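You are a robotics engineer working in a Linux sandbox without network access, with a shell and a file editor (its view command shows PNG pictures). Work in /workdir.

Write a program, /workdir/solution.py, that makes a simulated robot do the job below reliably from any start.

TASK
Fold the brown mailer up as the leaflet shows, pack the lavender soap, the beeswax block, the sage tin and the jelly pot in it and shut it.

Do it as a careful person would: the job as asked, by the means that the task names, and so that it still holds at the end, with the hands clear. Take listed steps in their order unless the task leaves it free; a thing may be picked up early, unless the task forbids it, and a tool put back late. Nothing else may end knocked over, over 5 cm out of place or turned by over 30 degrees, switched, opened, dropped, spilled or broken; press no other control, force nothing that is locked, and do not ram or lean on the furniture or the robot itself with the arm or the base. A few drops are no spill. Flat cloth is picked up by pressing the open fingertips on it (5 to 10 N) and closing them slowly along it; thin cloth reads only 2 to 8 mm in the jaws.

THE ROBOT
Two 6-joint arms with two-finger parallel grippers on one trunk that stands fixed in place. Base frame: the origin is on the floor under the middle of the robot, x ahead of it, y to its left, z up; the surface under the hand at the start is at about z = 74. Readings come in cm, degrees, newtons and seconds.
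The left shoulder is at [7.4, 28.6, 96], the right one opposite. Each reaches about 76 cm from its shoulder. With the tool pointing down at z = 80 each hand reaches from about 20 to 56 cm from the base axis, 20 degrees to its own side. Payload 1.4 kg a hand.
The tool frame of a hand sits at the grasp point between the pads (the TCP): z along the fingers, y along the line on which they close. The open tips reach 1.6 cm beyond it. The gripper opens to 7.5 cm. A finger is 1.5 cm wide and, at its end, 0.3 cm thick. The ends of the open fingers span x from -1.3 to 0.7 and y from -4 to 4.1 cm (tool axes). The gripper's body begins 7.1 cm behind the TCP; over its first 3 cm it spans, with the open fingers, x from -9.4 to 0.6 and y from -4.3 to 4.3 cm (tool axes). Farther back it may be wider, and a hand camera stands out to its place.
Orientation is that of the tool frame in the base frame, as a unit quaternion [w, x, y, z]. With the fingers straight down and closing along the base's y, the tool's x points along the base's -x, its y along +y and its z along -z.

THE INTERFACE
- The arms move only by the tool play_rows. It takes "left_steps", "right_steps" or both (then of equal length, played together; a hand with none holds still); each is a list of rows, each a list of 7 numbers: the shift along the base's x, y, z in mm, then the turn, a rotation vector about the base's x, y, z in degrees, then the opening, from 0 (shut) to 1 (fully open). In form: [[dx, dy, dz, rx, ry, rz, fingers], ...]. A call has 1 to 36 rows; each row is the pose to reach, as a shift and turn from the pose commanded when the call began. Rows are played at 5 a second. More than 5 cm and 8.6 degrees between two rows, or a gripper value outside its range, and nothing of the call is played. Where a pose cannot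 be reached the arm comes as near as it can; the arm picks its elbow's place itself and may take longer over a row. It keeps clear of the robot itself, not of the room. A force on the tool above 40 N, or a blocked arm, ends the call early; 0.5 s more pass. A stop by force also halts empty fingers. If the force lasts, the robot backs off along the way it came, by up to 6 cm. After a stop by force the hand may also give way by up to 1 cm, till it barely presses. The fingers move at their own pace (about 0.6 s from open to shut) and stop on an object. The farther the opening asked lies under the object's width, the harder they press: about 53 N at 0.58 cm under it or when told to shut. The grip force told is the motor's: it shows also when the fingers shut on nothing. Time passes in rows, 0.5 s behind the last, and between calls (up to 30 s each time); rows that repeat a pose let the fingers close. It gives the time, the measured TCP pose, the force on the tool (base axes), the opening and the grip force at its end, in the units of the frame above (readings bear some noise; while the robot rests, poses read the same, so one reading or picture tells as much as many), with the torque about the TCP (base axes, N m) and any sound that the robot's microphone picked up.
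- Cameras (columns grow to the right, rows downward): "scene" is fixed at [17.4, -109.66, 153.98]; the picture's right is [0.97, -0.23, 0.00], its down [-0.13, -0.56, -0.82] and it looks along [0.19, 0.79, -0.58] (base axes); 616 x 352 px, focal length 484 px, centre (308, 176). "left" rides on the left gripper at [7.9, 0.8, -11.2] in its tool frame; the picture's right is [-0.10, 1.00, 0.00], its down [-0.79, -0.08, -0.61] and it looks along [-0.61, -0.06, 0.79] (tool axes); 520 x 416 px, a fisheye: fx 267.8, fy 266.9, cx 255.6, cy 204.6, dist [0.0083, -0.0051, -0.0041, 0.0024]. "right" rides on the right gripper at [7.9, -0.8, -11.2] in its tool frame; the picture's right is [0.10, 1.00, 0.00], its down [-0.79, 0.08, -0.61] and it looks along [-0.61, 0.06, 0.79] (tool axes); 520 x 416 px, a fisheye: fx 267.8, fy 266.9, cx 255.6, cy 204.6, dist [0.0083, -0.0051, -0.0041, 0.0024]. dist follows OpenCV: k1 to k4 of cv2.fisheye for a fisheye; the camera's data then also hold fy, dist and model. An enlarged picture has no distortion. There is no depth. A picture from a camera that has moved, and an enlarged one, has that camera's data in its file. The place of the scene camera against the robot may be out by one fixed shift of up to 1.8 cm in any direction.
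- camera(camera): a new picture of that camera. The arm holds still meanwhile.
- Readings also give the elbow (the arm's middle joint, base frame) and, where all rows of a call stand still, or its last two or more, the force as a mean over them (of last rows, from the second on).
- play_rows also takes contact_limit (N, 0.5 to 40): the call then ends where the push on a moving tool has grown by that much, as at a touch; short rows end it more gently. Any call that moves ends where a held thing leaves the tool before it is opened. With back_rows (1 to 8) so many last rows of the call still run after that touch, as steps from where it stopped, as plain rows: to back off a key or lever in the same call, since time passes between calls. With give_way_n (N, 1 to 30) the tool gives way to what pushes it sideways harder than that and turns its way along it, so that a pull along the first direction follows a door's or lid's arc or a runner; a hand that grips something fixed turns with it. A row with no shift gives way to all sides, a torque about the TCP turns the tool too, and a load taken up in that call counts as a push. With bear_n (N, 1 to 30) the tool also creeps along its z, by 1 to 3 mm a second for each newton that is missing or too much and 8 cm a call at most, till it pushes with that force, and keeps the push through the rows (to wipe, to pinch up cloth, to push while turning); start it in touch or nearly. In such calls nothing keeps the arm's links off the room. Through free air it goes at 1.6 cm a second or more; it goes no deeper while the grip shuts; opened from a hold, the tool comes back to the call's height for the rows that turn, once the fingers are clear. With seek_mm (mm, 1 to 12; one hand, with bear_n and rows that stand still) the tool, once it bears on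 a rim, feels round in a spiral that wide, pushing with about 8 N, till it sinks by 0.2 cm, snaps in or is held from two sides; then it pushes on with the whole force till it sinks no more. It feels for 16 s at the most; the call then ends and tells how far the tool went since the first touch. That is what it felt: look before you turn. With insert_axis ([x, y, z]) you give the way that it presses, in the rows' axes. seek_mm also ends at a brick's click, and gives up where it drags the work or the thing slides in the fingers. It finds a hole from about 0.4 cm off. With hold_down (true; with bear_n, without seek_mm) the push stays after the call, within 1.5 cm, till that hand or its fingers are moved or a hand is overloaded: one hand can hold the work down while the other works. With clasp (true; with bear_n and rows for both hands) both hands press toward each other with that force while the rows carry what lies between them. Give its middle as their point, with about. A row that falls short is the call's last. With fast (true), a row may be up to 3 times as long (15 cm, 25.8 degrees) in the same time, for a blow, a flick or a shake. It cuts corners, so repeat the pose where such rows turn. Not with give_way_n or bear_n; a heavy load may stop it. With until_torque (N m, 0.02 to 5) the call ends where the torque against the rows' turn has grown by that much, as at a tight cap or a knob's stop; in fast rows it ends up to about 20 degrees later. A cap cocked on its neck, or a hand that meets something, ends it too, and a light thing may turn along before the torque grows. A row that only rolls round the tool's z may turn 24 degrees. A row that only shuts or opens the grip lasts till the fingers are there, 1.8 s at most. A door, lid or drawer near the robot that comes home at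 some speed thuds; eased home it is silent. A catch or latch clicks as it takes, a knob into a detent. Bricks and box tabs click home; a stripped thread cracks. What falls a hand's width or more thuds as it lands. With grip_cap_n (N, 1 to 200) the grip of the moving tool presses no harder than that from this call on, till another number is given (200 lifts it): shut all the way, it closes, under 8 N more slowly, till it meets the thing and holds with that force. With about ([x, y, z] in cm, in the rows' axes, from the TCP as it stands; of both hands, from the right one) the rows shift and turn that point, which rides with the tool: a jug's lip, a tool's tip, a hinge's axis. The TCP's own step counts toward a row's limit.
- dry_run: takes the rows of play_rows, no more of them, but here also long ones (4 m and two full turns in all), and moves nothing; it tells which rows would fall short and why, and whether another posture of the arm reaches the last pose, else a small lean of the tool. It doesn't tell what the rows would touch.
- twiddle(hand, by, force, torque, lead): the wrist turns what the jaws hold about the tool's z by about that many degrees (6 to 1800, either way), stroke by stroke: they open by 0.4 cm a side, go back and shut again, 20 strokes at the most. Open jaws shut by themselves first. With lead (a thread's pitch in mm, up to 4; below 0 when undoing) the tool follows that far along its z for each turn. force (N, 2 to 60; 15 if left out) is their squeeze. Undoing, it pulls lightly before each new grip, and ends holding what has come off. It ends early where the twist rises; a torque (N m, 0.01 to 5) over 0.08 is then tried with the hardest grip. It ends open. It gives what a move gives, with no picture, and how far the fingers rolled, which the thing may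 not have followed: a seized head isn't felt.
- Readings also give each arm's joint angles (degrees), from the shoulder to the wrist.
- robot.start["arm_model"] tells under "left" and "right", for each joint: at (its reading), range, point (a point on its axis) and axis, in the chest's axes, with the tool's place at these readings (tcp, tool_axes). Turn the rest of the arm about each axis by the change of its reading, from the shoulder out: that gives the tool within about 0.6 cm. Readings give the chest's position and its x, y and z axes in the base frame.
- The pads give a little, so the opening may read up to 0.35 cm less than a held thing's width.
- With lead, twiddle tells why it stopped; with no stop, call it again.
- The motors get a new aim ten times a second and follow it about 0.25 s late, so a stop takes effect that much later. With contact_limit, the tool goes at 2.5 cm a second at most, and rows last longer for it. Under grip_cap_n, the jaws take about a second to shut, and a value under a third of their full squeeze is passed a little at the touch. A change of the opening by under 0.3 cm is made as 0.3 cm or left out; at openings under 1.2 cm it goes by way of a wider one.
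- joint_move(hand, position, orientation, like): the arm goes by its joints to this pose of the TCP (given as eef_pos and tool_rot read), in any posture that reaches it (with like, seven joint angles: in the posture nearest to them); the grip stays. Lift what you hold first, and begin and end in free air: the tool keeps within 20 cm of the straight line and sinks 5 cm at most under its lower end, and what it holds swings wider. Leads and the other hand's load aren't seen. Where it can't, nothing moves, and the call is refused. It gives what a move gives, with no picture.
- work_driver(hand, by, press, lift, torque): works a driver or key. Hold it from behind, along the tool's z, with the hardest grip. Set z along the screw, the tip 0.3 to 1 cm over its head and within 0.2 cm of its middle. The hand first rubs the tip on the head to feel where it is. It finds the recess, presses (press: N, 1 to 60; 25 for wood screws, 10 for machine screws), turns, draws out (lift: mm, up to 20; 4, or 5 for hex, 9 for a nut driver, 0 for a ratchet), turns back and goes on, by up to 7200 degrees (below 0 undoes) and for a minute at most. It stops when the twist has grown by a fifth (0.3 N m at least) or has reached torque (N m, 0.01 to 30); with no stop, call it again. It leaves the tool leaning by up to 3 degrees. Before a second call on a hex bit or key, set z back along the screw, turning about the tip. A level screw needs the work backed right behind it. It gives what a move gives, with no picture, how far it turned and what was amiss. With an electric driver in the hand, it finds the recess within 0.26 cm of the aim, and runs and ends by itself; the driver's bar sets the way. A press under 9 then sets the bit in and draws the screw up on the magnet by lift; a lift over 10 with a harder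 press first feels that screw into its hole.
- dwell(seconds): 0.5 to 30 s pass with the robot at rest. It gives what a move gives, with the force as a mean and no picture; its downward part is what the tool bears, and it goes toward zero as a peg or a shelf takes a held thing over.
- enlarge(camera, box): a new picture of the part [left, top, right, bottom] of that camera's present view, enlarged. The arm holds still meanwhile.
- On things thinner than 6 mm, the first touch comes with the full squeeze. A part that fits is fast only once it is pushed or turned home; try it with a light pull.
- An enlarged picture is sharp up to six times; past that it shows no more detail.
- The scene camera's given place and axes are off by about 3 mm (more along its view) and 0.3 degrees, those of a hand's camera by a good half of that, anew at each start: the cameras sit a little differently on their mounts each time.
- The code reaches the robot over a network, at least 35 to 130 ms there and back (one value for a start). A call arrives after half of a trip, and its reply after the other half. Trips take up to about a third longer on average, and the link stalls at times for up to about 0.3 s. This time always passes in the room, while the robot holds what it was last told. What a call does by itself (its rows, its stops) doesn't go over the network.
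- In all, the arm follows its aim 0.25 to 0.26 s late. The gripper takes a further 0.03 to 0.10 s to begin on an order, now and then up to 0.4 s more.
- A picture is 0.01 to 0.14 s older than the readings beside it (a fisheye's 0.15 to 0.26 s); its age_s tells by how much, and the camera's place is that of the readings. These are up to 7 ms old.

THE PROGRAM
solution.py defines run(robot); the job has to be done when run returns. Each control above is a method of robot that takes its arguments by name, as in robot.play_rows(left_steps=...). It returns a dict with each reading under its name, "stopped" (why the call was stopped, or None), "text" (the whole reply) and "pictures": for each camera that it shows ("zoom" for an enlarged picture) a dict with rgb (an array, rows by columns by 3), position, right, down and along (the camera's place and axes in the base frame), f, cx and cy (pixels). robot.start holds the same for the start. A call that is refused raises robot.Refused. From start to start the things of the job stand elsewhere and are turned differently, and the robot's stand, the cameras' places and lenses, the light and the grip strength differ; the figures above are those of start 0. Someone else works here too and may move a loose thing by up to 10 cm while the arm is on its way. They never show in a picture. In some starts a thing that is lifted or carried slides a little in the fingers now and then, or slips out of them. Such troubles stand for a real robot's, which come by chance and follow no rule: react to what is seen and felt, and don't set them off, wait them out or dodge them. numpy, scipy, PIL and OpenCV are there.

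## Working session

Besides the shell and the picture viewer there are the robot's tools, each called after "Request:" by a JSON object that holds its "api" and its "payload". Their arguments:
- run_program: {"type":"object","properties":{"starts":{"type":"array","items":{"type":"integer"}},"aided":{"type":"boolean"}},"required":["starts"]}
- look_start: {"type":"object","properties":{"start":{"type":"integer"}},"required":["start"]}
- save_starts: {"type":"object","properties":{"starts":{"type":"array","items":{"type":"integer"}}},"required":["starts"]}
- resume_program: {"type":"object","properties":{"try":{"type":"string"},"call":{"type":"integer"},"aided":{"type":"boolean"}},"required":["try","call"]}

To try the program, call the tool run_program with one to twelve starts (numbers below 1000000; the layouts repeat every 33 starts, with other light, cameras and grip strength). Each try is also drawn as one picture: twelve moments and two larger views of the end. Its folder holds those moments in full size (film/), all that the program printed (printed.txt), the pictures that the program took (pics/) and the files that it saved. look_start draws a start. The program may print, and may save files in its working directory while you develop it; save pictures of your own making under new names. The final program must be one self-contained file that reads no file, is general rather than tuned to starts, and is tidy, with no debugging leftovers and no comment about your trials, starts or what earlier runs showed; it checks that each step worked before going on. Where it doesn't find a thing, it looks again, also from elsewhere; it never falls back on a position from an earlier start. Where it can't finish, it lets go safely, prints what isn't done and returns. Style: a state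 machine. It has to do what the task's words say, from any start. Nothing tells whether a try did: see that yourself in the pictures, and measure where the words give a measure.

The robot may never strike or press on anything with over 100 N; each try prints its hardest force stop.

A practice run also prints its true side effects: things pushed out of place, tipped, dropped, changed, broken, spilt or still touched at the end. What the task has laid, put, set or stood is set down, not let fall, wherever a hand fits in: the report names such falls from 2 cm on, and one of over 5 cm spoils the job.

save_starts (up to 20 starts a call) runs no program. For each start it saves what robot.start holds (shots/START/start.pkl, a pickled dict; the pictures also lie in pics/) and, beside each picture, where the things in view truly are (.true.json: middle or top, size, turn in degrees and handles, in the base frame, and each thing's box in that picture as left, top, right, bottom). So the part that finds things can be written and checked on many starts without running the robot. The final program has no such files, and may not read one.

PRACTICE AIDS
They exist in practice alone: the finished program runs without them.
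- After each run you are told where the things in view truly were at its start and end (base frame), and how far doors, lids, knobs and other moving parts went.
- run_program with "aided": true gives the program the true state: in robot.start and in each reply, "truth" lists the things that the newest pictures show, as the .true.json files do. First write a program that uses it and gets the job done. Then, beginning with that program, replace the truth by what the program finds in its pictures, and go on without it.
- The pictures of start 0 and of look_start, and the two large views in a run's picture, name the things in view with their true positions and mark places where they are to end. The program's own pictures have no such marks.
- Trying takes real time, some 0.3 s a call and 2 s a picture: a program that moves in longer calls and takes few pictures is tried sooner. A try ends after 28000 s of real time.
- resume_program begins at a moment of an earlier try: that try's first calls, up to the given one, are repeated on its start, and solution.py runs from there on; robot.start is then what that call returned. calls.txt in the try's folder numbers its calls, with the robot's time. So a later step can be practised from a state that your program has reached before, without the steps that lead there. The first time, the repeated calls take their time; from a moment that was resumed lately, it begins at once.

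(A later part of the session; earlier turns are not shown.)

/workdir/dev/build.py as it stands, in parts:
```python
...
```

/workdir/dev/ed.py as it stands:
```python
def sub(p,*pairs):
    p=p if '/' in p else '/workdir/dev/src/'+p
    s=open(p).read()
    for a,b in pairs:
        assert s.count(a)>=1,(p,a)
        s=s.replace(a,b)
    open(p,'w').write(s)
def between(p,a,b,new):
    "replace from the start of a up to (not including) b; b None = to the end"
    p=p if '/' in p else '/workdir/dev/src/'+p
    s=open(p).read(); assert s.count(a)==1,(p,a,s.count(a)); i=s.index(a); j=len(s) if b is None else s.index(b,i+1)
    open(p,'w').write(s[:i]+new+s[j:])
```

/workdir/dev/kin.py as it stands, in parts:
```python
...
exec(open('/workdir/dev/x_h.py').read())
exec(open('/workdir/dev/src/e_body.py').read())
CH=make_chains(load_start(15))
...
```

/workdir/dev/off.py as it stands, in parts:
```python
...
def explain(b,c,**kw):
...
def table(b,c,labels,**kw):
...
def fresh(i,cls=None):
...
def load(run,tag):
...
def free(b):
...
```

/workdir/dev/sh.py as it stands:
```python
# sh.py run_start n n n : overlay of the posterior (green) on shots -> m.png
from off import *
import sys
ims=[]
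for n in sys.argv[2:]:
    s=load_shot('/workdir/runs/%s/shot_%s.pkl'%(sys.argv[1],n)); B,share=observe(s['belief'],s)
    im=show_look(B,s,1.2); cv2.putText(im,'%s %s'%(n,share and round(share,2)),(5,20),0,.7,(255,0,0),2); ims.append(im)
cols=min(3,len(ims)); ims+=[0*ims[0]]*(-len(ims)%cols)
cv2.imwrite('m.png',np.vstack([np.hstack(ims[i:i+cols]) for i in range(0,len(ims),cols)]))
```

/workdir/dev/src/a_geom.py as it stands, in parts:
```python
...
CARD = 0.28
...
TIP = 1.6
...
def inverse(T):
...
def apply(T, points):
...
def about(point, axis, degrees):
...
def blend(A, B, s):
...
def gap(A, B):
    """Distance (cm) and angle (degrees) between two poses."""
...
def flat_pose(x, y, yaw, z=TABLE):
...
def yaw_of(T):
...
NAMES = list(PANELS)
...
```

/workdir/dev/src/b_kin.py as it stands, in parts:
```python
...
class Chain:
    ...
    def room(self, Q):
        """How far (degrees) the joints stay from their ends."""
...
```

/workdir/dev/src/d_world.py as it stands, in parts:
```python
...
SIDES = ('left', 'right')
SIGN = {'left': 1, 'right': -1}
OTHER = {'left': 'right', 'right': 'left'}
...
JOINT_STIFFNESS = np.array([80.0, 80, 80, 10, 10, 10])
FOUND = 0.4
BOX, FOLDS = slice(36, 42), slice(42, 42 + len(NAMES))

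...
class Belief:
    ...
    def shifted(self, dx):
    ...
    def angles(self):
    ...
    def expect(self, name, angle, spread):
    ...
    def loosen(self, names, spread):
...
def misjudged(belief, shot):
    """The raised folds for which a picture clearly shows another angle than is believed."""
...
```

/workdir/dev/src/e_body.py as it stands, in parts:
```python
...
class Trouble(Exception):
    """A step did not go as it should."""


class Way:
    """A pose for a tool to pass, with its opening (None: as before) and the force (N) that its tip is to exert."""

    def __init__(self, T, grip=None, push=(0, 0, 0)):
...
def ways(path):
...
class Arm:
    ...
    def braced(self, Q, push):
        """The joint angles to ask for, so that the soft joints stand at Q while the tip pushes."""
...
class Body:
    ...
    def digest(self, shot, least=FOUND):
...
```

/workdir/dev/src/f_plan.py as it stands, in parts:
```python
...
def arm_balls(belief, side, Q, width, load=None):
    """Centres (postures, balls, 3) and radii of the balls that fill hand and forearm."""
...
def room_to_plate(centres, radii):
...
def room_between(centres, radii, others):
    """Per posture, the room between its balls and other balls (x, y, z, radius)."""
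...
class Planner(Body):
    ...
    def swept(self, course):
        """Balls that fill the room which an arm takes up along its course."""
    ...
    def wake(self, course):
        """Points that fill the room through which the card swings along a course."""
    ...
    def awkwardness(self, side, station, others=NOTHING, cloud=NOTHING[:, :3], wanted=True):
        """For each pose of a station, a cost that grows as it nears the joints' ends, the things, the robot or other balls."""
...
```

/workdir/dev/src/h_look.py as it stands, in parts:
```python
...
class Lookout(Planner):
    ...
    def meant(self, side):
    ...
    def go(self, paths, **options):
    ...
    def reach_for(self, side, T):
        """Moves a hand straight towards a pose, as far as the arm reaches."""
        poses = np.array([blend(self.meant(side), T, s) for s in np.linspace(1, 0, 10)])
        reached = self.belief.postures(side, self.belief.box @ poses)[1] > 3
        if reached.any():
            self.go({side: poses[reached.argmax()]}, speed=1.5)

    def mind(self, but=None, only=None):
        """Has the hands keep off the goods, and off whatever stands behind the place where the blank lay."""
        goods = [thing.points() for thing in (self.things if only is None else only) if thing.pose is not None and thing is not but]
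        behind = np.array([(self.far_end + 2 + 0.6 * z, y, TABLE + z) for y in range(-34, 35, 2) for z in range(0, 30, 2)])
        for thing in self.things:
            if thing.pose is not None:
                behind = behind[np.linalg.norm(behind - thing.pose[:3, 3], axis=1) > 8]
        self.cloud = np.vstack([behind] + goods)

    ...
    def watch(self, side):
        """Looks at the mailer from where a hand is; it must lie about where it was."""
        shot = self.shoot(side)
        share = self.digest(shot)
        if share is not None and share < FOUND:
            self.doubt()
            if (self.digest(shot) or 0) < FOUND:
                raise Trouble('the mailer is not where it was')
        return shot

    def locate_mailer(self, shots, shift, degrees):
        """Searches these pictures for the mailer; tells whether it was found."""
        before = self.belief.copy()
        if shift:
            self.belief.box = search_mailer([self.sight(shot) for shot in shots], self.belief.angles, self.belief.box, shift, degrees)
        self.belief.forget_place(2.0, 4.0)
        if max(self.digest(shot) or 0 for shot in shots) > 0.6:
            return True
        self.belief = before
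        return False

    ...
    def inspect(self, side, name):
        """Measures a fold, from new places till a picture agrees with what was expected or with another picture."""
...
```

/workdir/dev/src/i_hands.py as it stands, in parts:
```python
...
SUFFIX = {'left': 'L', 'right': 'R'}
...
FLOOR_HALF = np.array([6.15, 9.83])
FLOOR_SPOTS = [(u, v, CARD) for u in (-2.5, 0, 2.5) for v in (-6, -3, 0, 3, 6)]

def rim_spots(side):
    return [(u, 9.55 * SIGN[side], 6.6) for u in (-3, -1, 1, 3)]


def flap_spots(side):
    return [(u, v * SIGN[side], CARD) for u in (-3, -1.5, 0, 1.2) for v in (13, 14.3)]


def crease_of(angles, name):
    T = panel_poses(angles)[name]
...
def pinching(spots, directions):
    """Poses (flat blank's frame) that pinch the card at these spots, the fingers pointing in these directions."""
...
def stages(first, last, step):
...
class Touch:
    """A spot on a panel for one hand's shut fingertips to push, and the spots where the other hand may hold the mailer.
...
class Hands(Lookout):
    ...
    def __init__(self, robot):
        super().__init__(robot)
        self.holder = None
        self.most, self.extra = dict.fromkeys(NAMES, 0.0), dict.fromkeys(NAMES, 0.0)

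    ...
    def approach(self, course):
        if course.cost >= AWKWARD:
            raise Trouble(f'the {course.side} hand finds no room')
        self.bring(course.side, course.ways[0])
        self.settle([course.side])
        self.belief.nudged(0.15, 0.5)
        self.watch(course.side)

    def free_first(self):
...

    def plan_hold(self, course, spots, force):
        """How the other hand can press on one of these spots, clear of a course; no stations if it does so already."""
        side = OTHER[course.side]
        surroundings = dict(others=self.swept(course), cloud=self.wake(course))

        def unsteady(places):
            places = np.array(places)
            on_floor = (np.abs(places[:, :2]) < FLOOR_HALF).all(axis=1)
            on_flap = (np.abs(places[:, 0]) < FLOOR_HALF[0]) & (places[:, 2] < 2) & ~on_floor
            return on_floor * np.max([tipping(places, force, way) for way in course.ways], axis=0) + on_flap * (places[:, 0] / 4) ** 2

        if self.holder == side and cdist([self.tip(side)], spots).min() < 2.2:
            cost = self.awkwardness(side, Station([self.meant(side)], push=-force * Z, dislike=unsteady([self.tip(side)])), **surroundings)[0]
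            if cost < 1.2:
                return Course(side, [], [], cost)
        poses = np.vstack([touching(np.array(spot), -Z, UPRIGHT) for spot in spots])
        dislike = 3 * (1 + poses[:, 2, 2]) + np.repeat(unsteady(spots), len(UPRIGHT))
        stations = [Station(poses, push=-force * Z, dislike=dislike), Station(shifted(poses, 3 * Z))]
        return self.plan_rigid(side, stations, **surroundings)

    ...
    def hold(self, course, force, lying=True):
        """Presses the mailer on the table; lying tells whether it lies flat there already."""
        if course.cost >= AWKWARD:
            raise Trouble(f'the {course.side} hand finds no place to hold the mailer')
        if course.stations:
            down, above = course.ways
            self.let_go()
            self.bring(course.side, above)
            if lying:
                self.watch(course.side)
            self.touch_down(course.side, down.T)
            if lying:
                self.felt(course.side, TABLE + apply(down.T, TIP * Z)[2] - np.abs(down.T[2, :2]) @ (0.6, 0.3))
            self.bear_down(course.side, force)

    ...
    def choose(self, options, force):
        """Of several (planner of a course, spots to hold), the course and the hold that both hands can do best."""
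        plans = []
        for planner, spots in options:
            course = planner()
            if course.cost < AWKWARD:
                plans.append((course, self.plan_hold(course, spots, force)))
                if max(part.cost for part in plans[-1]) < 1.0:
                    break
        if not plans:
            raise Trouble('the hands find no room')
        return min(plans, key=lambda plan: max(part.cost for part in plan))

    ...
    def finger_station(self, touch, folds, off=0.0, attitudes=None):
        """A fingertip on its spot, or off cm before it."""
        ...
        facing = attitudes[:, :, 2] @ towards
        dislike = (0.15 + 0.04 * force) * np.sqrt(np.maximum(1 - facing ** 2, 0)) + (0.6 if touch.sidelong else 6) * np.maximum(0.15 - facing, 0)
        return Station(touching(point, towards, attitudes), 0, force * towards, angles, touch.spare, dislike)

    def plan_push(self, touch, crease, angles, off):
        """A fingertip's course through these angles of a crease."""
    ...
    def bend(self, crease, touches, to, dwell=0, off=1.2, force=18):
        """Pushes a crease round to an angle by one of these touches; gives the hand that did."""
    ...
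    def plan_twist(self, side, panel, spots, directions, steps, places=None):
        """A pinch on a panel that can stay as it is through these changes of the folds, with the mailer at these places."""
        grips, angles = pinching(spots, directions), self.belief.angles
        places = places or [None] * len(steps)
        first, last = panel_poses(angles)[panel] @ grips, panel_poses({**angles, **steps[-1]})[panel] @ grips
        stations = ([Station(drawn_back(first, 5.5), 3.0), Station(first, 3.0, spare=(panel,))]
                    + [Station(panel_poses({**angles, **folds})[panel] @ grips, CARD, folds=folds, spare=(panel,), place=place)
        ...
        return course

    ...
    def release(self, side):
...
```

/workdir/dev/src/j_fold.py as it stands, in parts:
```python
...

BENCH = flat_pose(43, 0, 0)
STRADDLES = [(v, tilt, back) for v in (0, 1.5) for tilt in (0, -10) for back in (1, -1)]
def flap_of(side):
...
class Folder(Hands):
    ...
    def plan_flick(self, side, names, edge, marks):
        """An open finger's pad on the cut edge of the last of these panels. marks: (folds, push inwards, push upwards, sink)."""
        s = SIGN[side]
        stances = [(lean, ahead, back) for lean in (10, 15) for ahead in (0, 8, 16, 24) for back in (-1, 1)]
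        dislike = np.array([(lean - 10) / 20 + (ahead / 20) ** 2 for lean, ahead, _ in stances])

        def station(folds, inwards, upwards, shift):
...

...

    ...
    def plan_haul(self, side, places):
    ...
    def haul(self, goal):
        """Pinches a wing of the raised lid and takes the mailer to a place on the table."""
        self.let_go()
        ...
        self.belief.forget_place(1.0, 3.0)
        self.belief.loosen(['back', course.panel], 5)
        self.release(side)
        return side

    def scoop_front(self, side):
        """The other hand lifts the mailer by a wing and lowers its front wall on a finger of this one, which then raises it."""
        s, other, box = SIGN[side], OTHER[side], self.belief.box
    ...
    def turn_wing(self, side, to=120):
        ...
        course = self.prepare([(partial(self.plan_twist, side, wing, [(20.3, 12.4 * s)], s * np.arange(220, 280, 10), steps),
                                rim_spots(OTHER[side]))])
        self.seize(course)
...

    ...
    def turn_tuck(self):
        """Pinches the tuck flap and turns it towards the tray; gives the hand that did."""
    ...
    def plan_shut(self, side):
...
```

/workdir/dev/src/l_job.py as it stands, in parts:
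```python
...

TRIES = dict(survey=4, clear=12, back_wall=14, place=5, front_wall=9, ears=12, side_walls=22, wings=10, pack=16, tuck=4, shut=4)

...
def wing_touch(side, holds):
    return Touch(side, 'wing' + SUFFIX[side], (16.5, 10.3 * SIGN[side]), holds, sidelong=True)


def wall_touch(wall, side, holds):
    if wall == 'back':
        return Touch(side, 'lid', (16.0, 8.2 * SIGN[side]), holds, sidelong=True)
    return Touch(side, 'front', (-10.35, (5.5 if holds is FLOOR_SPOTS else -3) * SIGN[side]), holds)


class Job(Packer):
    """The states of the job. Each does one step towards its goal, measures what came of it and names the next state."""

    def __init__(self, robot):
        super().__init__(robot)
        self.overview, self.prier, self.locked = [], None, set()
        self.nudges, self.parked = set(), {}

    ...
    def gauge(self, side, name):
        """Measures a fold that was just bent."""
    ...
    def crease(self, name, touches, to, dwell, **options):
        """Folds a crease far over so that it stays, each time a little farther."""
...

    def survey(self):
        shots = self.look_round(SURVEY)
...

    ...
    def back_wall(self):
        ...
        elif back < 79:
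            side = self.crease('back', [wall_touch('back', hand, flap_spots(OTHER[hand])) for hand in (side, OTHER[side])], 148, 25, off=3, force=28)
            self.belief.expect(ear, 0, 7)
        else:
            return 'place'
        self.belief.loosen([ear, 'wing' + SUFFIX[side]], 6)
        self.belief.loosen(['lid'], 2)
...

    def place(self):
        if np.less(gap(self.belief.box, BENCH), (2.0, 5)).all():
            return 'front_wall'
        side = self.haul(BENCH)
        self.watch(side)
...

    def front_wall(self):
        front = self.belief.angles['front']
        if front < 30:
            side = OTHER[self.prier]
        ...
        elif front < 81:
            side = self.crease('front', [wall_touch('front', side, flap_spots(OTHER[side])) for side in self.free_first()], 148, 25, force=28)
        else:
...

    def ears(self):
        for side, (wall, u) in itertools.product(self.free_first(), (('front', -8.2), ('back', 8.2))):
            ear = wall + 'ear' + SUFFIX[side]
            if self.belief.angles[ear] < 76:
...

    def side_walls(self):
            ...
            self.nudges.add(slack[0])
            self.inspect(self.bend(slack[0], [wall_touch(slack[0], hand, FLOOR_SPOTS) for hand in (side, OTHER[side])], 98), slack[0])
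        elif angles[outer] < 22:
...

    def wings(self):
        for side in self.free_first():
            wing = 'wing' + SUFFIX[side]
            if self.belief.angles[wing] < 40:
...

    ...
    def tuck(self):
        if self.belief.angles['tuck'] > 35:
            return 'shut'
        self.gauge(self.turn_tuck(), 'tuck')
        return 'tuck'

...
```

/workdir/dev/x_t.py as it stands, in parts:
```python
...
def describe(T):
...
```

```bash
cd /workdir/dev && python3 - <<'EOF'
from ed import *
sub('h_look.py',("""            if (self.digest(shot) or 0) < FOUND:
""","""            if (self.digest(shot, SURE) or 0) < SURE:
"""),("for shot in shots) > 0.6:","for shot in shots) > SURE:"))
between('h_look.py',"        poses = np.array([blend(self.meant(side), T, s) for s in np.linspace(1, 0, 10)])","    def mind(","""        start = self.meant(side)
        for s in np.linspace(1, 0.1, 10):
            with contextlib.suppress(Trouble):
                return self.go({side: blend(start, T, s)}, speed=1.5)

""")
sub('d_world.py',("FOUND = 0.4\n","FOUND, SURE = 0.4, 0.58\n"))
sub('j_fold.py',("self.belief.loosen(['back', course.panel], 5)","self.belief.loosen(['back', course.panel], 2.5)"))
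sub('l_job.py',("(16.5, 10.3 * SIGN[side])","(19.5, 10.3 * SIGN[side])"),
("""def wall_touch(wall, side, holds):
    if wall == 'back':
        return Touch(side, 'lid', (16.0, 8.2 * SIGN[side]), holds, sidelong=True)
    return Touch(side, 'front', (-10.35, (5.5 if holds is FLOOR_SPOTS else -3) * SIGN[side]), holds)
""","""def wall_touches(wall, sides, overfold):
    \"\"\"The ways to push a wall inwards; to fold it far over, the mailer is held by a side flap.\"\"\"
    holds = {side: flap_spots(OTHER[side]) if overfold else FLOOR_SPOTS for side in sides}
    if wall == 'back':
        return [Touch(side, 'lid', (u, 8.2 * SIGN[side]), holds[side], sidelong=True) for u in (19.5, 17) for side in sides]
    return [Touch(side, 'front', (-10.35, (-3 if overfold else 5.5) * SIGN[side]), holds[side]) for side in sides]
"""),
("[wall_touch('back', hand, flap_spots(OTHER[hand])) for hand in (side, OTHER[side])]","wall_touches('back', (side, OTHER[side]), True)"),
("[wall_touch('front', side, flap_spots(OTHER[side])) for side in self.free_first()]","wall_touches('front', self.free_first(), True)"),
("self.inspect(self.bend(slack[0], [wall_touch(slack[0], hand, FLOOR_SPOTS) for hand in (side, OTHER[side])], 98), slack[0])",
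 "self.gauge(self.bend(slack[0], wall_touches(slack[0], (side, OTHER[side]), False), 98), slack[0])"))
EOF
cat > o10.py <<'EOF'
from off import *
import sys
def cost(b,options,force=18):
    try:
        c,h=b.choose(options,force); return '%s%.1f/%.1f'%(c.side[0],c.cost,h.cost)
    except Trouble: return 'none'
def push(b,name,touches,to,force=18,off=1.2):
    return cost(b,[(partial(b.plan_push,t,name,stages(b.belief.angles[name],to,24),off),t.holds) for t in touches],force)
for x in map(float,sys.argv[1:]):
  b=fresh(15,Job); free(b); b.belief.box=flat_pose(x,0,0); S=lambda **k:[b.belief.expect(n,v,1) for n,v in k.items()]; o=['x=%d'%x]; L='left'
  for back in (79,90):
    S(back=back); tilt=np.clip(back-77,0,12); low=about((FLOOR_HALF[0],0,0),Y,tilt); high=shifted(low,(5.2+18.5*np.sin(np.radians(15-tilt)))*Z)
    o.append('haul%d %.1f lift %.1f'%(back,b.plan_haul(L,[b.belief.box]).cost,b.plan_haul(L,[b.belief.box@high,b.belief.box@low]).cost))
  S(back=75,front=55); o.append('front '+push(b,'front',wall_touches('front',[L],True),148,28))
  S(front=86); o.append('fe '+push(b,'frontearL',[Touch(L,'frontearL',(-8.2,13.5),FLOOR_SPOTS)],148,24))
  S(frontearL=90,front=80); o.append('be '+push(b,'backearL',[Touch(L,'backearL',(8.2,13.5),FLOOR_SPOTS)],148,24))
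  S(backearL=90,backearR=90,frontearR=90,back=68); b.most.update(back=145,front=145)
  o.append('\n   nf '+push(b,'front',wall_touches('front',[L],False),98)); o.append('nb '+push(b,'back',wall_touches('back',[L],False),98))
  S(back=86,front=86); o.append('flick '+cost(b,[(partial(b.plan_flap_flick,L),FLOOR_SPOTS)],28))
  S(outerL=40); o.append('roll '+cost(b,[(partial(b.plan_roll,L),FLOOR_SPOTS)]))
  S(**dict.fromkeys(flap_of(L)+flap_of('right'),90))
  o.append('wing '+cost(b,[(partial(b.plan_twist,L,'wingL',[(20.3,12.4)],np.arange(220,280,10),[{'wingL':a} for a in (30,60,90,120,72)]),rim_spots('right'))]))
  S(wingL=62); o.append('wingc '+push(b,'wingL',[Touch(L,'wingL',(18.6,12.8),FLOOR_SPOTS)],150))
  S(wingL=92,wingR=92); o.append('tuck '+cost(b,[(partial(b.plan_tuck,L,90),rim_spots('right'))]))
  S(tuck=52); o.append('shut %.1f'%b.plan_shut(L).cost)
  print(*o,flush=True)
EOF
export OMP_NUM_THREADS=1; (python3 o10.py 39 40 41 > o9a.txt & python3 o10.py 42 43 44 > o9b.txt; wait); cat o9a.txt o9b.txt
```

```text
x=39 haul79 0.0 lift 0.0 haul90 0.0 lift 0.0 front l2.9/0.3 fe l0.5/0.3 be l1.1/0.3 
   nf l0.2/6.3 nb l0.4/0.6 flick l1.2/1.0 roll l0.0/1.8 wing l0.1/0.6 wingc l0.3/0.8 tuck l0.5/0.4 shut 0.2
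x=40 haul79 0.1 lift 0.1 haul90 0.0 lift 0.0 front l2.7/0.3 fe l0.5/0.3 be l1.4/0.3 
   nf l0.2/0.9 nb l0.4/0.6 flick l1.2/0.9 roll l0.0/1.8 wing l0.1/0.6 wingc l0.3/0.8 tuck l0.7/0.4 shut 0.2
x=41 haul79 0.1 lift 0.1 haul90 0.0 lift 0.0 front l2.3/0.3 fe l0.4/0.3 be l1.6/0.3 
   nf l0.2/0.9 nb l0.4/0.6 flick l1.2/0.9 roll l0.0/1.8 wing l0.1/0.6 wingc l0.3/0.8 tuck l0.6/0.4 shut 0.3
x=42 haul79 0.1 lift 0.1 haul90 0.0 lift 0.1 front l2.3/0.9 fe l0.4/0.3 be l1.6/0.3 
   nf l0.2/2.9 nb l0.4/0.6 flick l1.2/0.9 roll l0.0/1.8 wing l0.1/0.6 wingc l0.3/0.8 tuck l0.5/0.3 shut 0.7
x=43 haul79 0.1 lift 0.1 haul90 0.0 lift 0.1 front l1.3/0.7 fe l0.4/0.3 be l1.7/0.3 
   nf l0.2/3.4 nb l0.4/0.6 flick l1.2/0.9 roll l0.0/1.8 wing l0.1/0.6 wingc l0.3/0.8 tuck l0.6/0.3 shut inf
x=44 haul79 0.1 lift 0.1 haul90 0.0 lift 0.1 front l1.0/0.7 fe l0.3/0.3 be l2.2/0.3 
   nf l0.2/0.6 nb l0.4/0.6 flick l1.2/0.9 roll l0.0/1.8 wing l0.1/0.6 wingc l0.3/0.8 tuck l1.3/0.3 shut inf
```

```bash
cd /workdir/dev && cat > o11.py <<'EOF'
from off import *
import sys
def show(b,options,force=18):
    c,h=b.choose(options,force); explain(b,c); print('  hold',apply(h.ways[0].T,TIP*Z),'dislike %.1f'%h.stations[0].dislike[h.picks[0]]); explain(b,h,others=b.swept(c),cloud=b.wake(c))
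def push(b,name,touches,to,force=18,off=1.2):
    print(name,to); return show(b,[(partial(b.plan_push,t,name,stages(b.belief.angles[name],to,24),off),t.holds) for t in touches],force)
b=fresh(15,Job); free(b); b.belief.box=flat_pose(41,0,0); S=lambda **k:[b.belief.expect(n,v,1) for n,v in k.items()]; L='left'
S(back=75,front=55); push(b,'front',wall_touches('front',[L],True),148,28)
S(frontearL=90,front=80); push(b,'backearL',[Touch(L,'backearL',(8.2,13.5),FLOOR_SPOTS)],148,24)
S(backearL=90,backearR=90,frontearR=90,back=68); b.most.update(back=145,front=145); b.belief.box=flat_pose(42,0,0)
push(b,'front',wall_touches('front',[L],False),98)
S(back=86,front=86,outerL=40);c,h=b.choose([(partial(b.plan_roll,L),FLOOR_SPOTS)],18);print('roll hold',apply(h.ways[0].T,TIP*Z),'dislike %.1f'%h.stations[0].dislike[h.picks[0]]); explain(b,h,others=b.swept(c),cloud=b.wake(c))
EOF
python3 o11.py | cut -c1-170; python3 -c "
from off import *
b=fresh(15,Job); print(b.arms['left'].chain.range.T)"
```

```text
front 148
     {'floor': 0, 'front': 55, 'back': 75, 'lid': 0, 'tuck': 0, 'outerL': 0, 'topL': 0, 'innerL': 0, 'frontearL': 0, 'backearL': 0, 'wingL': 0, 'outerR': 0, 'topR': 0, 'i
     {'floor': 0, 'front': 55, 'back': 75, 'lid': 0, 'tuck': 0, 'outerL': 0, 'topL': 0, 'innerL': 0, 'frontearL': 0, 'backearL': 0, 'wingL': 0, 'outerR': 0, 'topR': 0, 'i
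     {'floor': 0, 'front': 55, 'back': 75, 'lid': 0, 'tuck': 0, 'outerL': 0, 'topL': 0, 'innerL': 0, 'frontearL': 0, 'backearL': 0, 'wingL': 0, 'outerR': 0, 'topR': 0, 'i
     {'floor': 0, 'front': 78, 'back': 75, 'lid': 0, 'tuck': 0, 'outerL': 0, 'topL': 0, 'innerL': 0, 'frontearL': 0, 'backearL': 0, 'wingL': 0, 'outerR': 0, 'topR': 0, 'i
     {'floor': 0, 'front': 102, 'back': 75, 'lid': 0, 'tuck': 0, 'outerL': 0, 'topL': 0, 'innerL': 0, 'frontearL': 0, 'backearL': 0, 'wingL': 0, 'outerR': 0, 'topR': 0, '
     {'floor': 0, 'front': 125, 'back': 75, 'lid': 0, 'tuck': 0, 'outerL': 0, 'topL': 0, 'innerL': 0, 'frontearL': 0, 'backearL': 0, 'wingL': 0, 'outerR': 0, 'topR': 0, '
     {'floor': 0, 'front': 148, 'back': 75, 'lid': 0, 'tuck': 0, 'outerL': 0, 'topL': 0, 'innerL': 0, 'frontearL': 0, 'backearL': 0, 'wingL': 0, 'outerR': 0, 'topR': 0, '
  hold [ -0.4 -13.8   0.5] dislike 0.2
     {} (-17 10 c98) q [12 52 86 56 77 91] room 27 free 2.5/1.5 at [  9.4 -20.3  15.6] cost 0.3
     {} (-17 10 c98) q [12 48 86 61 77 91] room 26 free 2.5/1.2 at [  5.4 -15.2  11.1] cost 0.1
backearL 148
     {'floor': 0, 'front': 80, 'back': 75, 'lid': 0, 'tuck': 0, 'outerL': 0, 'topL': 0, 'innerL': 0, 'frontearL': 90, 'backearL': 0, 'wingL': 0, 'outerR': 0, 'topR': 0, '
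     {'floor': 0, 'front': 80, 'back': 75, 'lid': 0, 'tuck': 0, 'outerL': 0, 'topL': 0, 'innerL': 0, 'frontearL': 90, 'backearL': 0, 'wingL': 0, 'outerR': 0, 'topR': 0, '
     {'floor': 0, 'front': 80, 'back': 75, 'lid': 0, 'tuck': 0, 'outerL': 0, 'topL': 0, 'innerL': 0, 'frontearL': 90, 'backearL': 0, 'wingL': 0, 'outerR': 0, 'topR': 0, '
     {'floor': 0, 'front': 80, 'back': 77, 'lid': 0, 'tuck': 0, 'outerL': 0, 'topL': 0, 'innerL': 0, 'frontearL': 90, 'backearL': 21, 'wingL': 0, 'outerR': 0, 'topR': 0, 
     {'floor': 0, 'front': 80, 'back': 76, 'lid': 0, 'tuck': 0, 'outerL': 0, 'topL': 0, 'innerL': 0, 'frontearL': 90, 'backearL': 42, 'wingL': 0, 'outerR': 0, 'topR': 0, 
     {'floor': 0, 'front': 80, 'back': 76, 'lid': 0, 'tuck': 0, 'outerL': 0, 'topL': 0, 'innerL': 0, 'frontearL': 90, 'backearL': 63, 'wingL': 0, 'outerR': 0, 'topR': 0, 
     {'floor': 0, 'front': 80, 'back': 75, 'lid': 0, 'tuck': 0, 'outerL': 0, 'topL': 0, 'innerL': 0, 'frontearL': 90, 'backearL': 85, 'wingL': 0, 'outerR': 0, 'topR': 0, 
     {'floor': 0, 'front': 80, 'back': 75, 'lid': 0, 'tuck': 0, 'outerL': 0, 'topL': 0, 'innerL': 0, 'frontearL': 90, 'backearL': 106, 'wingL': 0, 'outerR': 0, 'topR': 0,
     {'floor': 0, 'front': 80, 'back': 74, 'lid': 0, 'tuck': 0, 'outerL': 0, 'topL': 0, 'innerL': 0, 'frontearL': 90, 'backearL': 127, 'wingL': 0, 'outerR': 0, 'topR': 0,
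     {'floor': 0, 'front': 80, 'back': 74, 'lid': 0, 'tuck': 0, 'outerL': 0, 'topL': 0, 'innerL': 0, 'frontearL': 90, 'backearL': 148, 'wingL': 0, 'outerR': 0, 'topR': 0,
  hold [ 0.  -2.4  0.5] dislike 0.3
     {} (0 20 c-79) q [ 37  44  94  29  74 -62] room 56 free 3.5/1.2 at [-3.2 -5.6  9.1] cost 0.3
     {} (0 20 c-79) q [ 37  41  93  34  74 -62] room 54 free 5.6/1.5 at [ 2.4 -2.3 22.9] cost 0.0
front 98
     {'floor': 0, 'front': 80, 'back': 68, 'lid': 0, 'tuck': 0, 'outerL': 0, 'topL': 0, 'innerL': 0, 'frontearL': 90, 'backearL': 90, 'wingL': 0, 'outerR': 0, 'topR': 0, 
     {'floor': 0, 'front': 80, 'back': 68, 'lid': 0, 'tuck': 0, 'outerL': 0, 'topL': 0, 'innerL': 0, 'frontearL': 90, 'backearL': 90, 'wingL': 0, 'outerR': 0, 'topR': 0, 
     {'floor': 0, 'front': 80, 'back': 68, 'lid': 0, 'tuck': 0, 'outerL': 0, 'topL': 0, 'innerL': 0, 'frontearL': 90, 'backearL': 90, 'wingL': 0, 'outerR': 0, 'topR': 0, 
     {'floor': 0, 'front': 98, 'back': 68, 'lid': 0, 'tuck': 0, 'outerL': 0, 'topL': 0, 'innerL': 0, 'frontearL': 90, 'backearL': 90, 'wingL': 0, 'outerR': 0, 'topR': 0, 
  hold [-0.3 -2.6  0.7] dislike 0.7
     {} (-15 38 c-82) q [ 27  50  88  36  50 -71] room 46 free 1.1/1.2 at [ 2.7 -7.5  7.9] cost 2.9
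     {} (-15 38 c-82) q [ 27  46  87  41  50 -71] room 46 free 3.3/1.5 at [ 6.7 -8.5 20.9] cost 0.3
roll hold [ 0.3 -5.5  0.6] dislike 0.7
     {} (16 26 c-120) q [ 31  37 112   4  76 -26] room 63 free 0.5/0.8 at [-0.2 -8.4  6. ] cost 1.8
     {} (16 26 c-120) q [ 31  33 111  10  76 -26] room 64 free 1.5/1.3 at [ 4.3 -4.9 15.7] cost inf
[[-148.   -88.    19.8  -88.     2.  -118. ]
 [ 173.   118.   175.    88.   178.   118. ]]
```

```bash
cd /workdir/dev && python3 - <<'EOF'
from ed import *
between('/workdir/dev/off.py',"        print('    ',{a:round(x)","def table(","""        br=b.arms[c.side].braced(Q,b.belief.box[:3,:3]@st.push); C2=np.concatenate([C,arm_balls(b.belief,c.side,br,st.grip)[0]],1); r2=np.r_[r,r]
        print('   ',*['%s %d'%(a,x) for a,x in st.folds.items() if abs(x-b.belief.angles[a])>3],describe(st.poses[i]),'q',Q[0].round().astype(int),'room %d'%room[0],'free %.1f/%.1f at'%(f[k],need[k]),apply(inverse(b.belief.box),C[0,k]),'plate %.1f'%room_to_plate(C2,r2)[0],'arm %.1f'%room_between(C2,r2,kw['others'])[0] if 'others' in kw else '','dis %.1f cost %.1f'%(st.dislike[i],b.awkwardness(c.side,st,wanted=np.arange(len(st.poses))==i,**kw)[i]))
""")
EOF
python3 o11.py | cut -c1-170
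```

```text
front 148
    (28 -11 c78) q [ 68  28 115  16 112 -36] room 60 free 8.9/1.3 at [-15.6  -8.2  13.6] plate 3.7  dis 0.0 cost 0.1
    (28 -11 c78) q [ 66  35 113  10 111 -38] room 61 free 0.7/0.4 at [-11.   -2.9   5.6] plate 3.7  dis 1.7 cost 1.8
    (28 -11 c61) q [ 66  35 115   8 111 -58] room 59 free 0.5/0.4 at [-10.2  -3.    6.2] plate 3.2  dis 2.0 cost 2.3
    front 78 (28 -11 c61) q [ 64  35 113  10 110 -60] room 57 free 0.8/0.4 at [-8.7 -3.   7. ] plate 4.9  dis 0.4 cost 0.5
    front 101 (28 -11 c61) q [ 62  36 111  10 109 -62] room 55 free 1.6/0.4 at [-7. -3.  7.] plate 6.5  dis 0.3 cost 0.4
    front 124 (28 -11 c61) q [ 60  38 109   9 109 -64] room 53 free 7.3/1.3 at [-12.5  -8.8   8.4] plate 7.7  dis 0.2 cost 0.2
    front 148 (28 -11 c61) q [ 58  41 107   8 108 -66] room 52 free 6.3/1.3 at [-11.1  -9.    7.4] plate 8.8  dis 0.1 cost 0.1
  hold [ -0.4 -13.8   0.5] dislike 0.2
    (-17 10 c98) q [12 52 86 56 77 91] room 27 free 2.5/1.5 at [  9.4 -20.3  15.6] plate 17.7 arm 5.3 dis 0.2 cost 0.3
    (-17 10 c98) q [12 48 86 61 77 91] room 26 free 2.5/1.2 at [  5.4 -15.2  11.1] plate 19.6 arm 5.4 dis 0.0 cost 0.1
backearL 148
    (-5 -59 c168) q [ -2  70  57  62  30 -27] room 26 free 4.5/1.2 at [10.7 26.3  5.7] plate 16.5  dis 0.0 cost 0.0
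    (-5 -59 c168) q [  2  69  63  50  30 -19] room 28 free 2.5/1.2 at [10.5 22.8  3.7] plate 16.6  dis 1.6 cost 1.6
    (-14 -69 c169) q [  0  76  55  62  21 -29] room 18 free 1.0/1.2 at [ 9.7 22.9  2.3] plate 15.5  dis 1.1 cost 1.5
    backearL 21 (-5 -59 c168) q [  2  62  76  43  30 -18] room 28 free 0.6/0.4 at [ 5.9 15.8  4.3] plate 17.6  dis 0.2 cost 0.3
    backearL 42 (-5 -59 c168) q [  3  59  82  38  30 -16] room 28 free 2.6/1.3 at [ 9.6 17.9 11.3] plate 18.1  dis 0.2 cost 0.2
    backearL 63 (14 -59 c-175) q [  3  50 104   6  32  15] room 30 free 3.0/1.3 at [ 8.1 18.2 10.9] plate 17.8  dis 0.2 cost 0.2
    backearL 84 (31 -58 c-159) q [  5  46 120 -23  39  43] room 36 free 3.2/1.3 at [ 5.4 21.3  4.7] plate 15.7  dis 0.2 cost 0.2
    backearL 105 (31 -58 c-159) q [  7  46 120 -26  40  46] room 37 free 2.4/1.3 at [ 8.9 17.6 10.3] plate 15.8  dis 0.1 cost 0.1
    backearL 126 (42 -55 c-144) q [ 11  46 130 -47  51  70] room 41 free 2.1/1.3 at [ 4.6 19.9  3.6] plate 13.4  dis 0.1 cost 0.1
    backearL 148 (42 -55 c-144) q [ 13  48 128 -47  52  72] room 41 free 1.7/1.3 at [-8.2 10.7  9.9] plate 13.6  dis 0.1 cost 0.2
  hold [ 0.  -2.4  0.5] dislike 0.3
    (0 20 c-79) q [ 37  44  94  29  74 -62] room 56 free 3.5/1.2 at [-3.2 -5.6  9.1] plate 14.8 arm 6.2 dis 0.3 cost 0.3
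    (0 20 c-79) q [ 37  41  93  34  74 -62] room 54 free 5.6/1.5 at [ 2.4 -2.3 22.9] plate 18.5 arm 7.1 dis 0.0 cost 0.0
front 98
    (29 0 c81) q [ 62  23 122  20 116 -42] room 53 free 8.8/1.3 at [-14.4  -3.3  13.4] plate 5.7  dis 0.0 cost 0.0
    (29 0 c81) q [ 59  30 121  12 115 -45] room 53 free 3.9/1.0 at [-11.5  -0.5   9.1] plate 5.7  dis 0.1 cost 0.2
    (29 0 c81) q [ 57  30 120  12 115 -47] room 55 free 0.8/0.4 at [-8.5  5.   7. ] plate 6.9  dis 0.1 cost 0.2
    front 98 (29 0 c81) q [ 56  31 118  13 114 -48] room 56 free 1.7/0.5 at [-7.6  2.1  6.8] plate 8.1  dis 0.2 cost 0.2
  hold [-0.3 -2.6  0.7] dislike 0.7
    (-15 38 c-82) q [ 27  50  88  36  50 -71] room 46 free 1.1/1.2 at [ 2.7 -7.5  7.9] plate 16.6 arm 2.4 dis 0.7 cost 2.9
    (-15 38 c-82) q [ 27  46  87  41  50 -71] room 46 free 3.3/1.5 at [ 6.7 -8.5 20.9] plate 18.8 arm 4.3 dis 0.0 cost 0.3
roll hold [ 0.3 -5.5  0.6] dislike 0.7
    (16 26 c-120) q [ 31  37 112   4  76 -26] room 63 free 0.5/0.8 at [-0.2 -8.4  6. ] plate 13.5 arm 3.9 dis 0.7 cost 1.8
    (16 26 c-120) q [ 31  33 111  10  76 -26] room 64 free 1.5/1.3 at [ 4.3 -4.9 15.7] plate 18.3 arm 3.8 dis 0.0 cost 0.6
```

```bash
cd /workdir/dev && python3 - <<'EOF'
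from ed import *
sub('i_hands.py',("(0.6 if touch.sidelong else 6)","(0.6 if touch.sidelong else 2.5)"))
sub('j_fold.py',("BENCH = flat_pose(43, 0, 0)","BENCH = flat_pose(40.7, 0, 0)"))
EOF
cat > o12.py <<'EOF'
from off import *
b=load('078_start12',119)
for back in (42,54):
  b.belief.expect('back',back,1)
  for goal in (blend(b.belief.box,BENCH,.35),blend(b.belief.box,BENCH,.5),flat_pose(32,0,0),flat_pose(30,0,5)):
    print(back,goal[:2,3],round(yaw_of(goal)),[round(b.plan_haul(s,[blend(b.belief.box,goal,t) for t in (.33,.67,1)]).cost,1) for s in SIDES])
b.belief.expect('back',42,1)
for to in (148,135,125,115):
    c=b.plan_push(Touch('right','lid',(19.5,-8.2),[],True),'back',stages(40,to,24),3)
    for nm,sp in (('flap',flap_spots('left')),('more',[(u,v,CARD) for u in (0,1.5,3,4.5) for v in (15.3,17.7,19)])):
        h=b.plan_hold(c,sp,28); print(to,nm,'%.1f %.1f'%(c.cost,h.cost),apply(h.ways[0].T,TIP*Z))
        if to==148: explain(b,h,others=b.swept(c),cloud=b.wake(c))
EOF
python3 o12.py
```

```text
42 [32.  -0.3] 17 [np.float64(0.1), np.float64(inf)]
42 [34.  -0.2] 13 [np.float64(0.2), np.float64(inf)]
42 [32.  0.] 0 [np.float64(inf), np.float64(inf)]
42 [30.  0.] 5 [np.float64(0.9), np.float64(inf)]
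54 [32.  -0.3] 17 [np.float64(0.0), np.float64(inf)]
54 [34.  -0.2] 13 [np.float64(0.1), np.float64(inf)]
54 [32.  0.] 0 [np.float64(0.7), np.float64(inf)]
54 [30.  0.] 5 [np.float64(0.1), np.float64(inf)]
148 flap 0.6 208.7 [ 1.  13.8  0.7]
    (-15 -38 c-147) q [ 11  30 166 -35  52  86] room 8 free 0.2/1.3 at [ 7.5 22.7  1.3] plate -1.5 arm 8.0 dis 0.8 cost 208.7
    (-15 -38 c-147) q [ 11  16 167 -21  52  86] room 8 free 3.2/1.3 at [ 7.5 22.7  4.3] plate 0.8 arm 8.0 dis 0.0 cost 6.6
148 more 0.6 1.2 [ 2.6 18.7  0.6]
    (-23 -20 c-140) q [  3  26 150  12  62  69] room 24 free 1.6/1.3 at [10.1 26.4  2.7] plate 3.4 arm 8.0 dis 1.0 cost 1.2
    (-23 -20 c-140) q [  3  17 150  21  62  69] room 25 free 4.6/1.3 at [10.1 26.4  5.7] plate 4.1 arm 8.0 dis 0.0 cost 0.1
135 flap 0.6 208.7 [ 1.  13.8  0.7]
135 more 0.6 1.2 [ 2.6 18.7  0.6]
125 flap 0.6 71.8 [ 0.8 13.9  0.7]
125 more 0.6 1.2 [ 2.6 18.7  0.6]
115 flap 0.6 70.1 [ 0.8 13.9  0.7]
115 more 0.6 1.2 [ 2.6 18.7  0.6]
```

```bash
cd /workdir/dev && python3 - <<'EOF'
from ed import *
sub('e_body.py',('''    """A step did not go as it should."""
''','''    """A step did not go as it should."""


class NoRoom(Trouble):
    """The hands cannot get to where a step needs them."""
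'''))
sub('i_hands.py',("raise Trouble(f'the {course.side} hand finds no room')","raise NoRoom(f'the {course.side} hand finds no room')"),
("raise Trouble(f'the {course.side} hand finds no place","raise NoRoom(f'the {course.side} hand finds no place"),
("raise Trouble('the hands find no room')","raise NoRoom('the hands find no room')"),
("""def rim_spots(side):
    return [(u, 9.55 * SIGN[side], 6.6) for u in (-3, -1, 1, 3)]


def flap_spots(side):
    return [(u, v * SIGN[side], CARD) for u in (-3, -1.5, 0, 1.2) for v in (13, 14.3)]


""",""),
("        self.holder = None\n        self.most,","        self.holder, self.locked = None, set()\n        self.most,"),
("    def plan_hold(self,",'''    def side_spots(self, side):
        """Where the mailer can be held at one side: on the top of the finished wall, or on its flap while that lies flat."""
        if side in self.locked:
            return [(u, 9.55 * SIGN[side], 6.6) for u in (-3, -1, 1, 3)]
        flat = self.belief.angles['outer' + SUFFIX[side]] < 8
        return [(u, v * SIGN[side], CARD) for u in (-3, -1.5, 0, 1.2) for v in (13, 14.3)] if flat else FLOOR_SPOTS

    def plan_hold(self,'''))
sub('j_fold.py',("rim_spots(OTHER[side])","self.side_spots(OTHER[side])"),
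("""        s = SIGN[side]
        return self.plan_twist(side, 'wing' + SUFFIX[side], [(19.8, 12.4 * s), (17.8, 12.2 * s), (15.8, 11.3 * s)], s * np.arange(200, 290, 7),
                               [{}] * len(places), places)
""","""        s, steps = SIGN[side], [{}] * len(places)
        if side in self.locked:
            return self.plan_twist(side, 'outer' + SUFFIX[side], [(u, 15.2 * s) for u in (-2, 0)], s * np.arange(270, 320, 7), steps, places)
        return self.plan_twist(side, 'wing' + SUFFIX[side], [(19.8, 12.4 * s), (17.8, 12.2 * s)], s * np.arange(200, 290, 7), steps, places)
"""),
("Pinches a wing of the raised lid and takes","Pinches a wing of the raised lid, or a finished side wall, and takes"),
("        self.release(side)\n        return side\n\n    def scoop","        self.release(side)\n        self.watch(side)\n        self.inspect(side, 'back')\n\n    def scoop"))
sub('i_hands.py',("""        grips, angles = pinching(spots, directions), self.belief.angles
""","""        wall = panel.startswith('outer')
        spare = [name for name in NAMES if name[-1] == panel[-1] and 'wing' not in name] if wall else [panel]
        grips, angles = shifted(pinching(spots, directions), 0.35 * wall * Z), self.belief.angles
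"""),("spare=(panel,)","spare=spare"))
between('l_job.py',"def wall_touches(","class Job","")
sub('l_job.py',("self.overview, self.prier, self.locked = [], None, set()","self.overview, self.prier = [], None"),
("wall_touches(","self.wall_touches("),
("    def survey(self):",'''    def wall_touches(self, wall, sides, overfold):
        """The ways to push a wall inwards; to fold it far over, the mailer is held at its side."""
        holds = [(side, FLOOR_SPOTS) for side in sides if not overfold] + [(side, self.side_spots(OTHER[side])) for side in sides]
        if wall == 'back':
            return [Touch(side, 'lid', (u, 8.2 * SIGN[side]), spots, sidelong=True) for u in (19.5, 17) for side, spots in holds]
        return [Touch(side, 'front', (-10.35, (5.5 if spots is FLOOR_SPOTS else -3) * SIGN[side]), spots) for side, spots in holds]

    def keep_on_bench(self, shift=2.0, degrees=7):
        """Takes the mailer to the bench if it lies farther off than this."""
        for _ in range(3):
            if np.greater(gap(self.belief.box, BENCH), (shift, degrees)).any():
                self.haul(BENCH)

    def survey(self):'''),
("""            side = self.crease('back', self.wall_touches('back', (side, OTHER[side]), True), 148, 25, off=3, force=28)
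""","""            try:
                side = self.crease('back', self.wall_touches('back', (side, OTHER[side]), True), 148, 25, off=3, force=28)
            except NoRoom:
                self.haul(blend(self.belief.box, BENCH, 0.45))
                return 'back_wall'
"""),
("            return 'place'\n        self.belief.loosen([ear","            return 'front_wall'\n        self.belief.loosen([ear"),
(" place=5,",""),
("    def front_wall(self):\n","    def front_wall(self):\n        self.keep_on_bench()\n"),
("    def ears(self):\n","    def ears(self):\n        self.keep_on_bench()\n"),
("    def wings(self):\n","    def wings(self):\n        self.keep_on_bench()\n"),
("            return 'shut'\n        self.gauge(self.turn_tuck()","            return 'shut'\n        self.keep_on_bench(1.5, 6)\n        self.gauge(self.turn_tuck()"))
between('l_job.py',"    def place(self):","    def front_wall(","")
EOF
sed -i 's/wall_touches(/b.wall_touches(/g; s/rim_spots(.right.)/b.side_spots("right")/g; s/  S(\*\*dict.fromkeys(flap_of(L)+flap_of(.right.),90))/&; b.locked=set(SIDES); o.append("haulw %.1f"%b.plan_haul(L,[b.belief.box]).cost)/' o10.py; python3 o10.py 40.7; python3 build.py x_t.py x_r.py
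```

```text
x=40 haul79 0.1 lift 0.1 haul90 0.0 lift 0.1 front l1.5/0.3 fe l0.5/0.3 be l1.0/0.3 
   nf l0.2/0.9 nb l0.4/0.6 flick l1.2/0.9 roll l0.0/1.8 haulw 0.0 wing l0.1/0.6 wingc l0.3/0.8 tuck l0.6/0.4 shut 0.3
```

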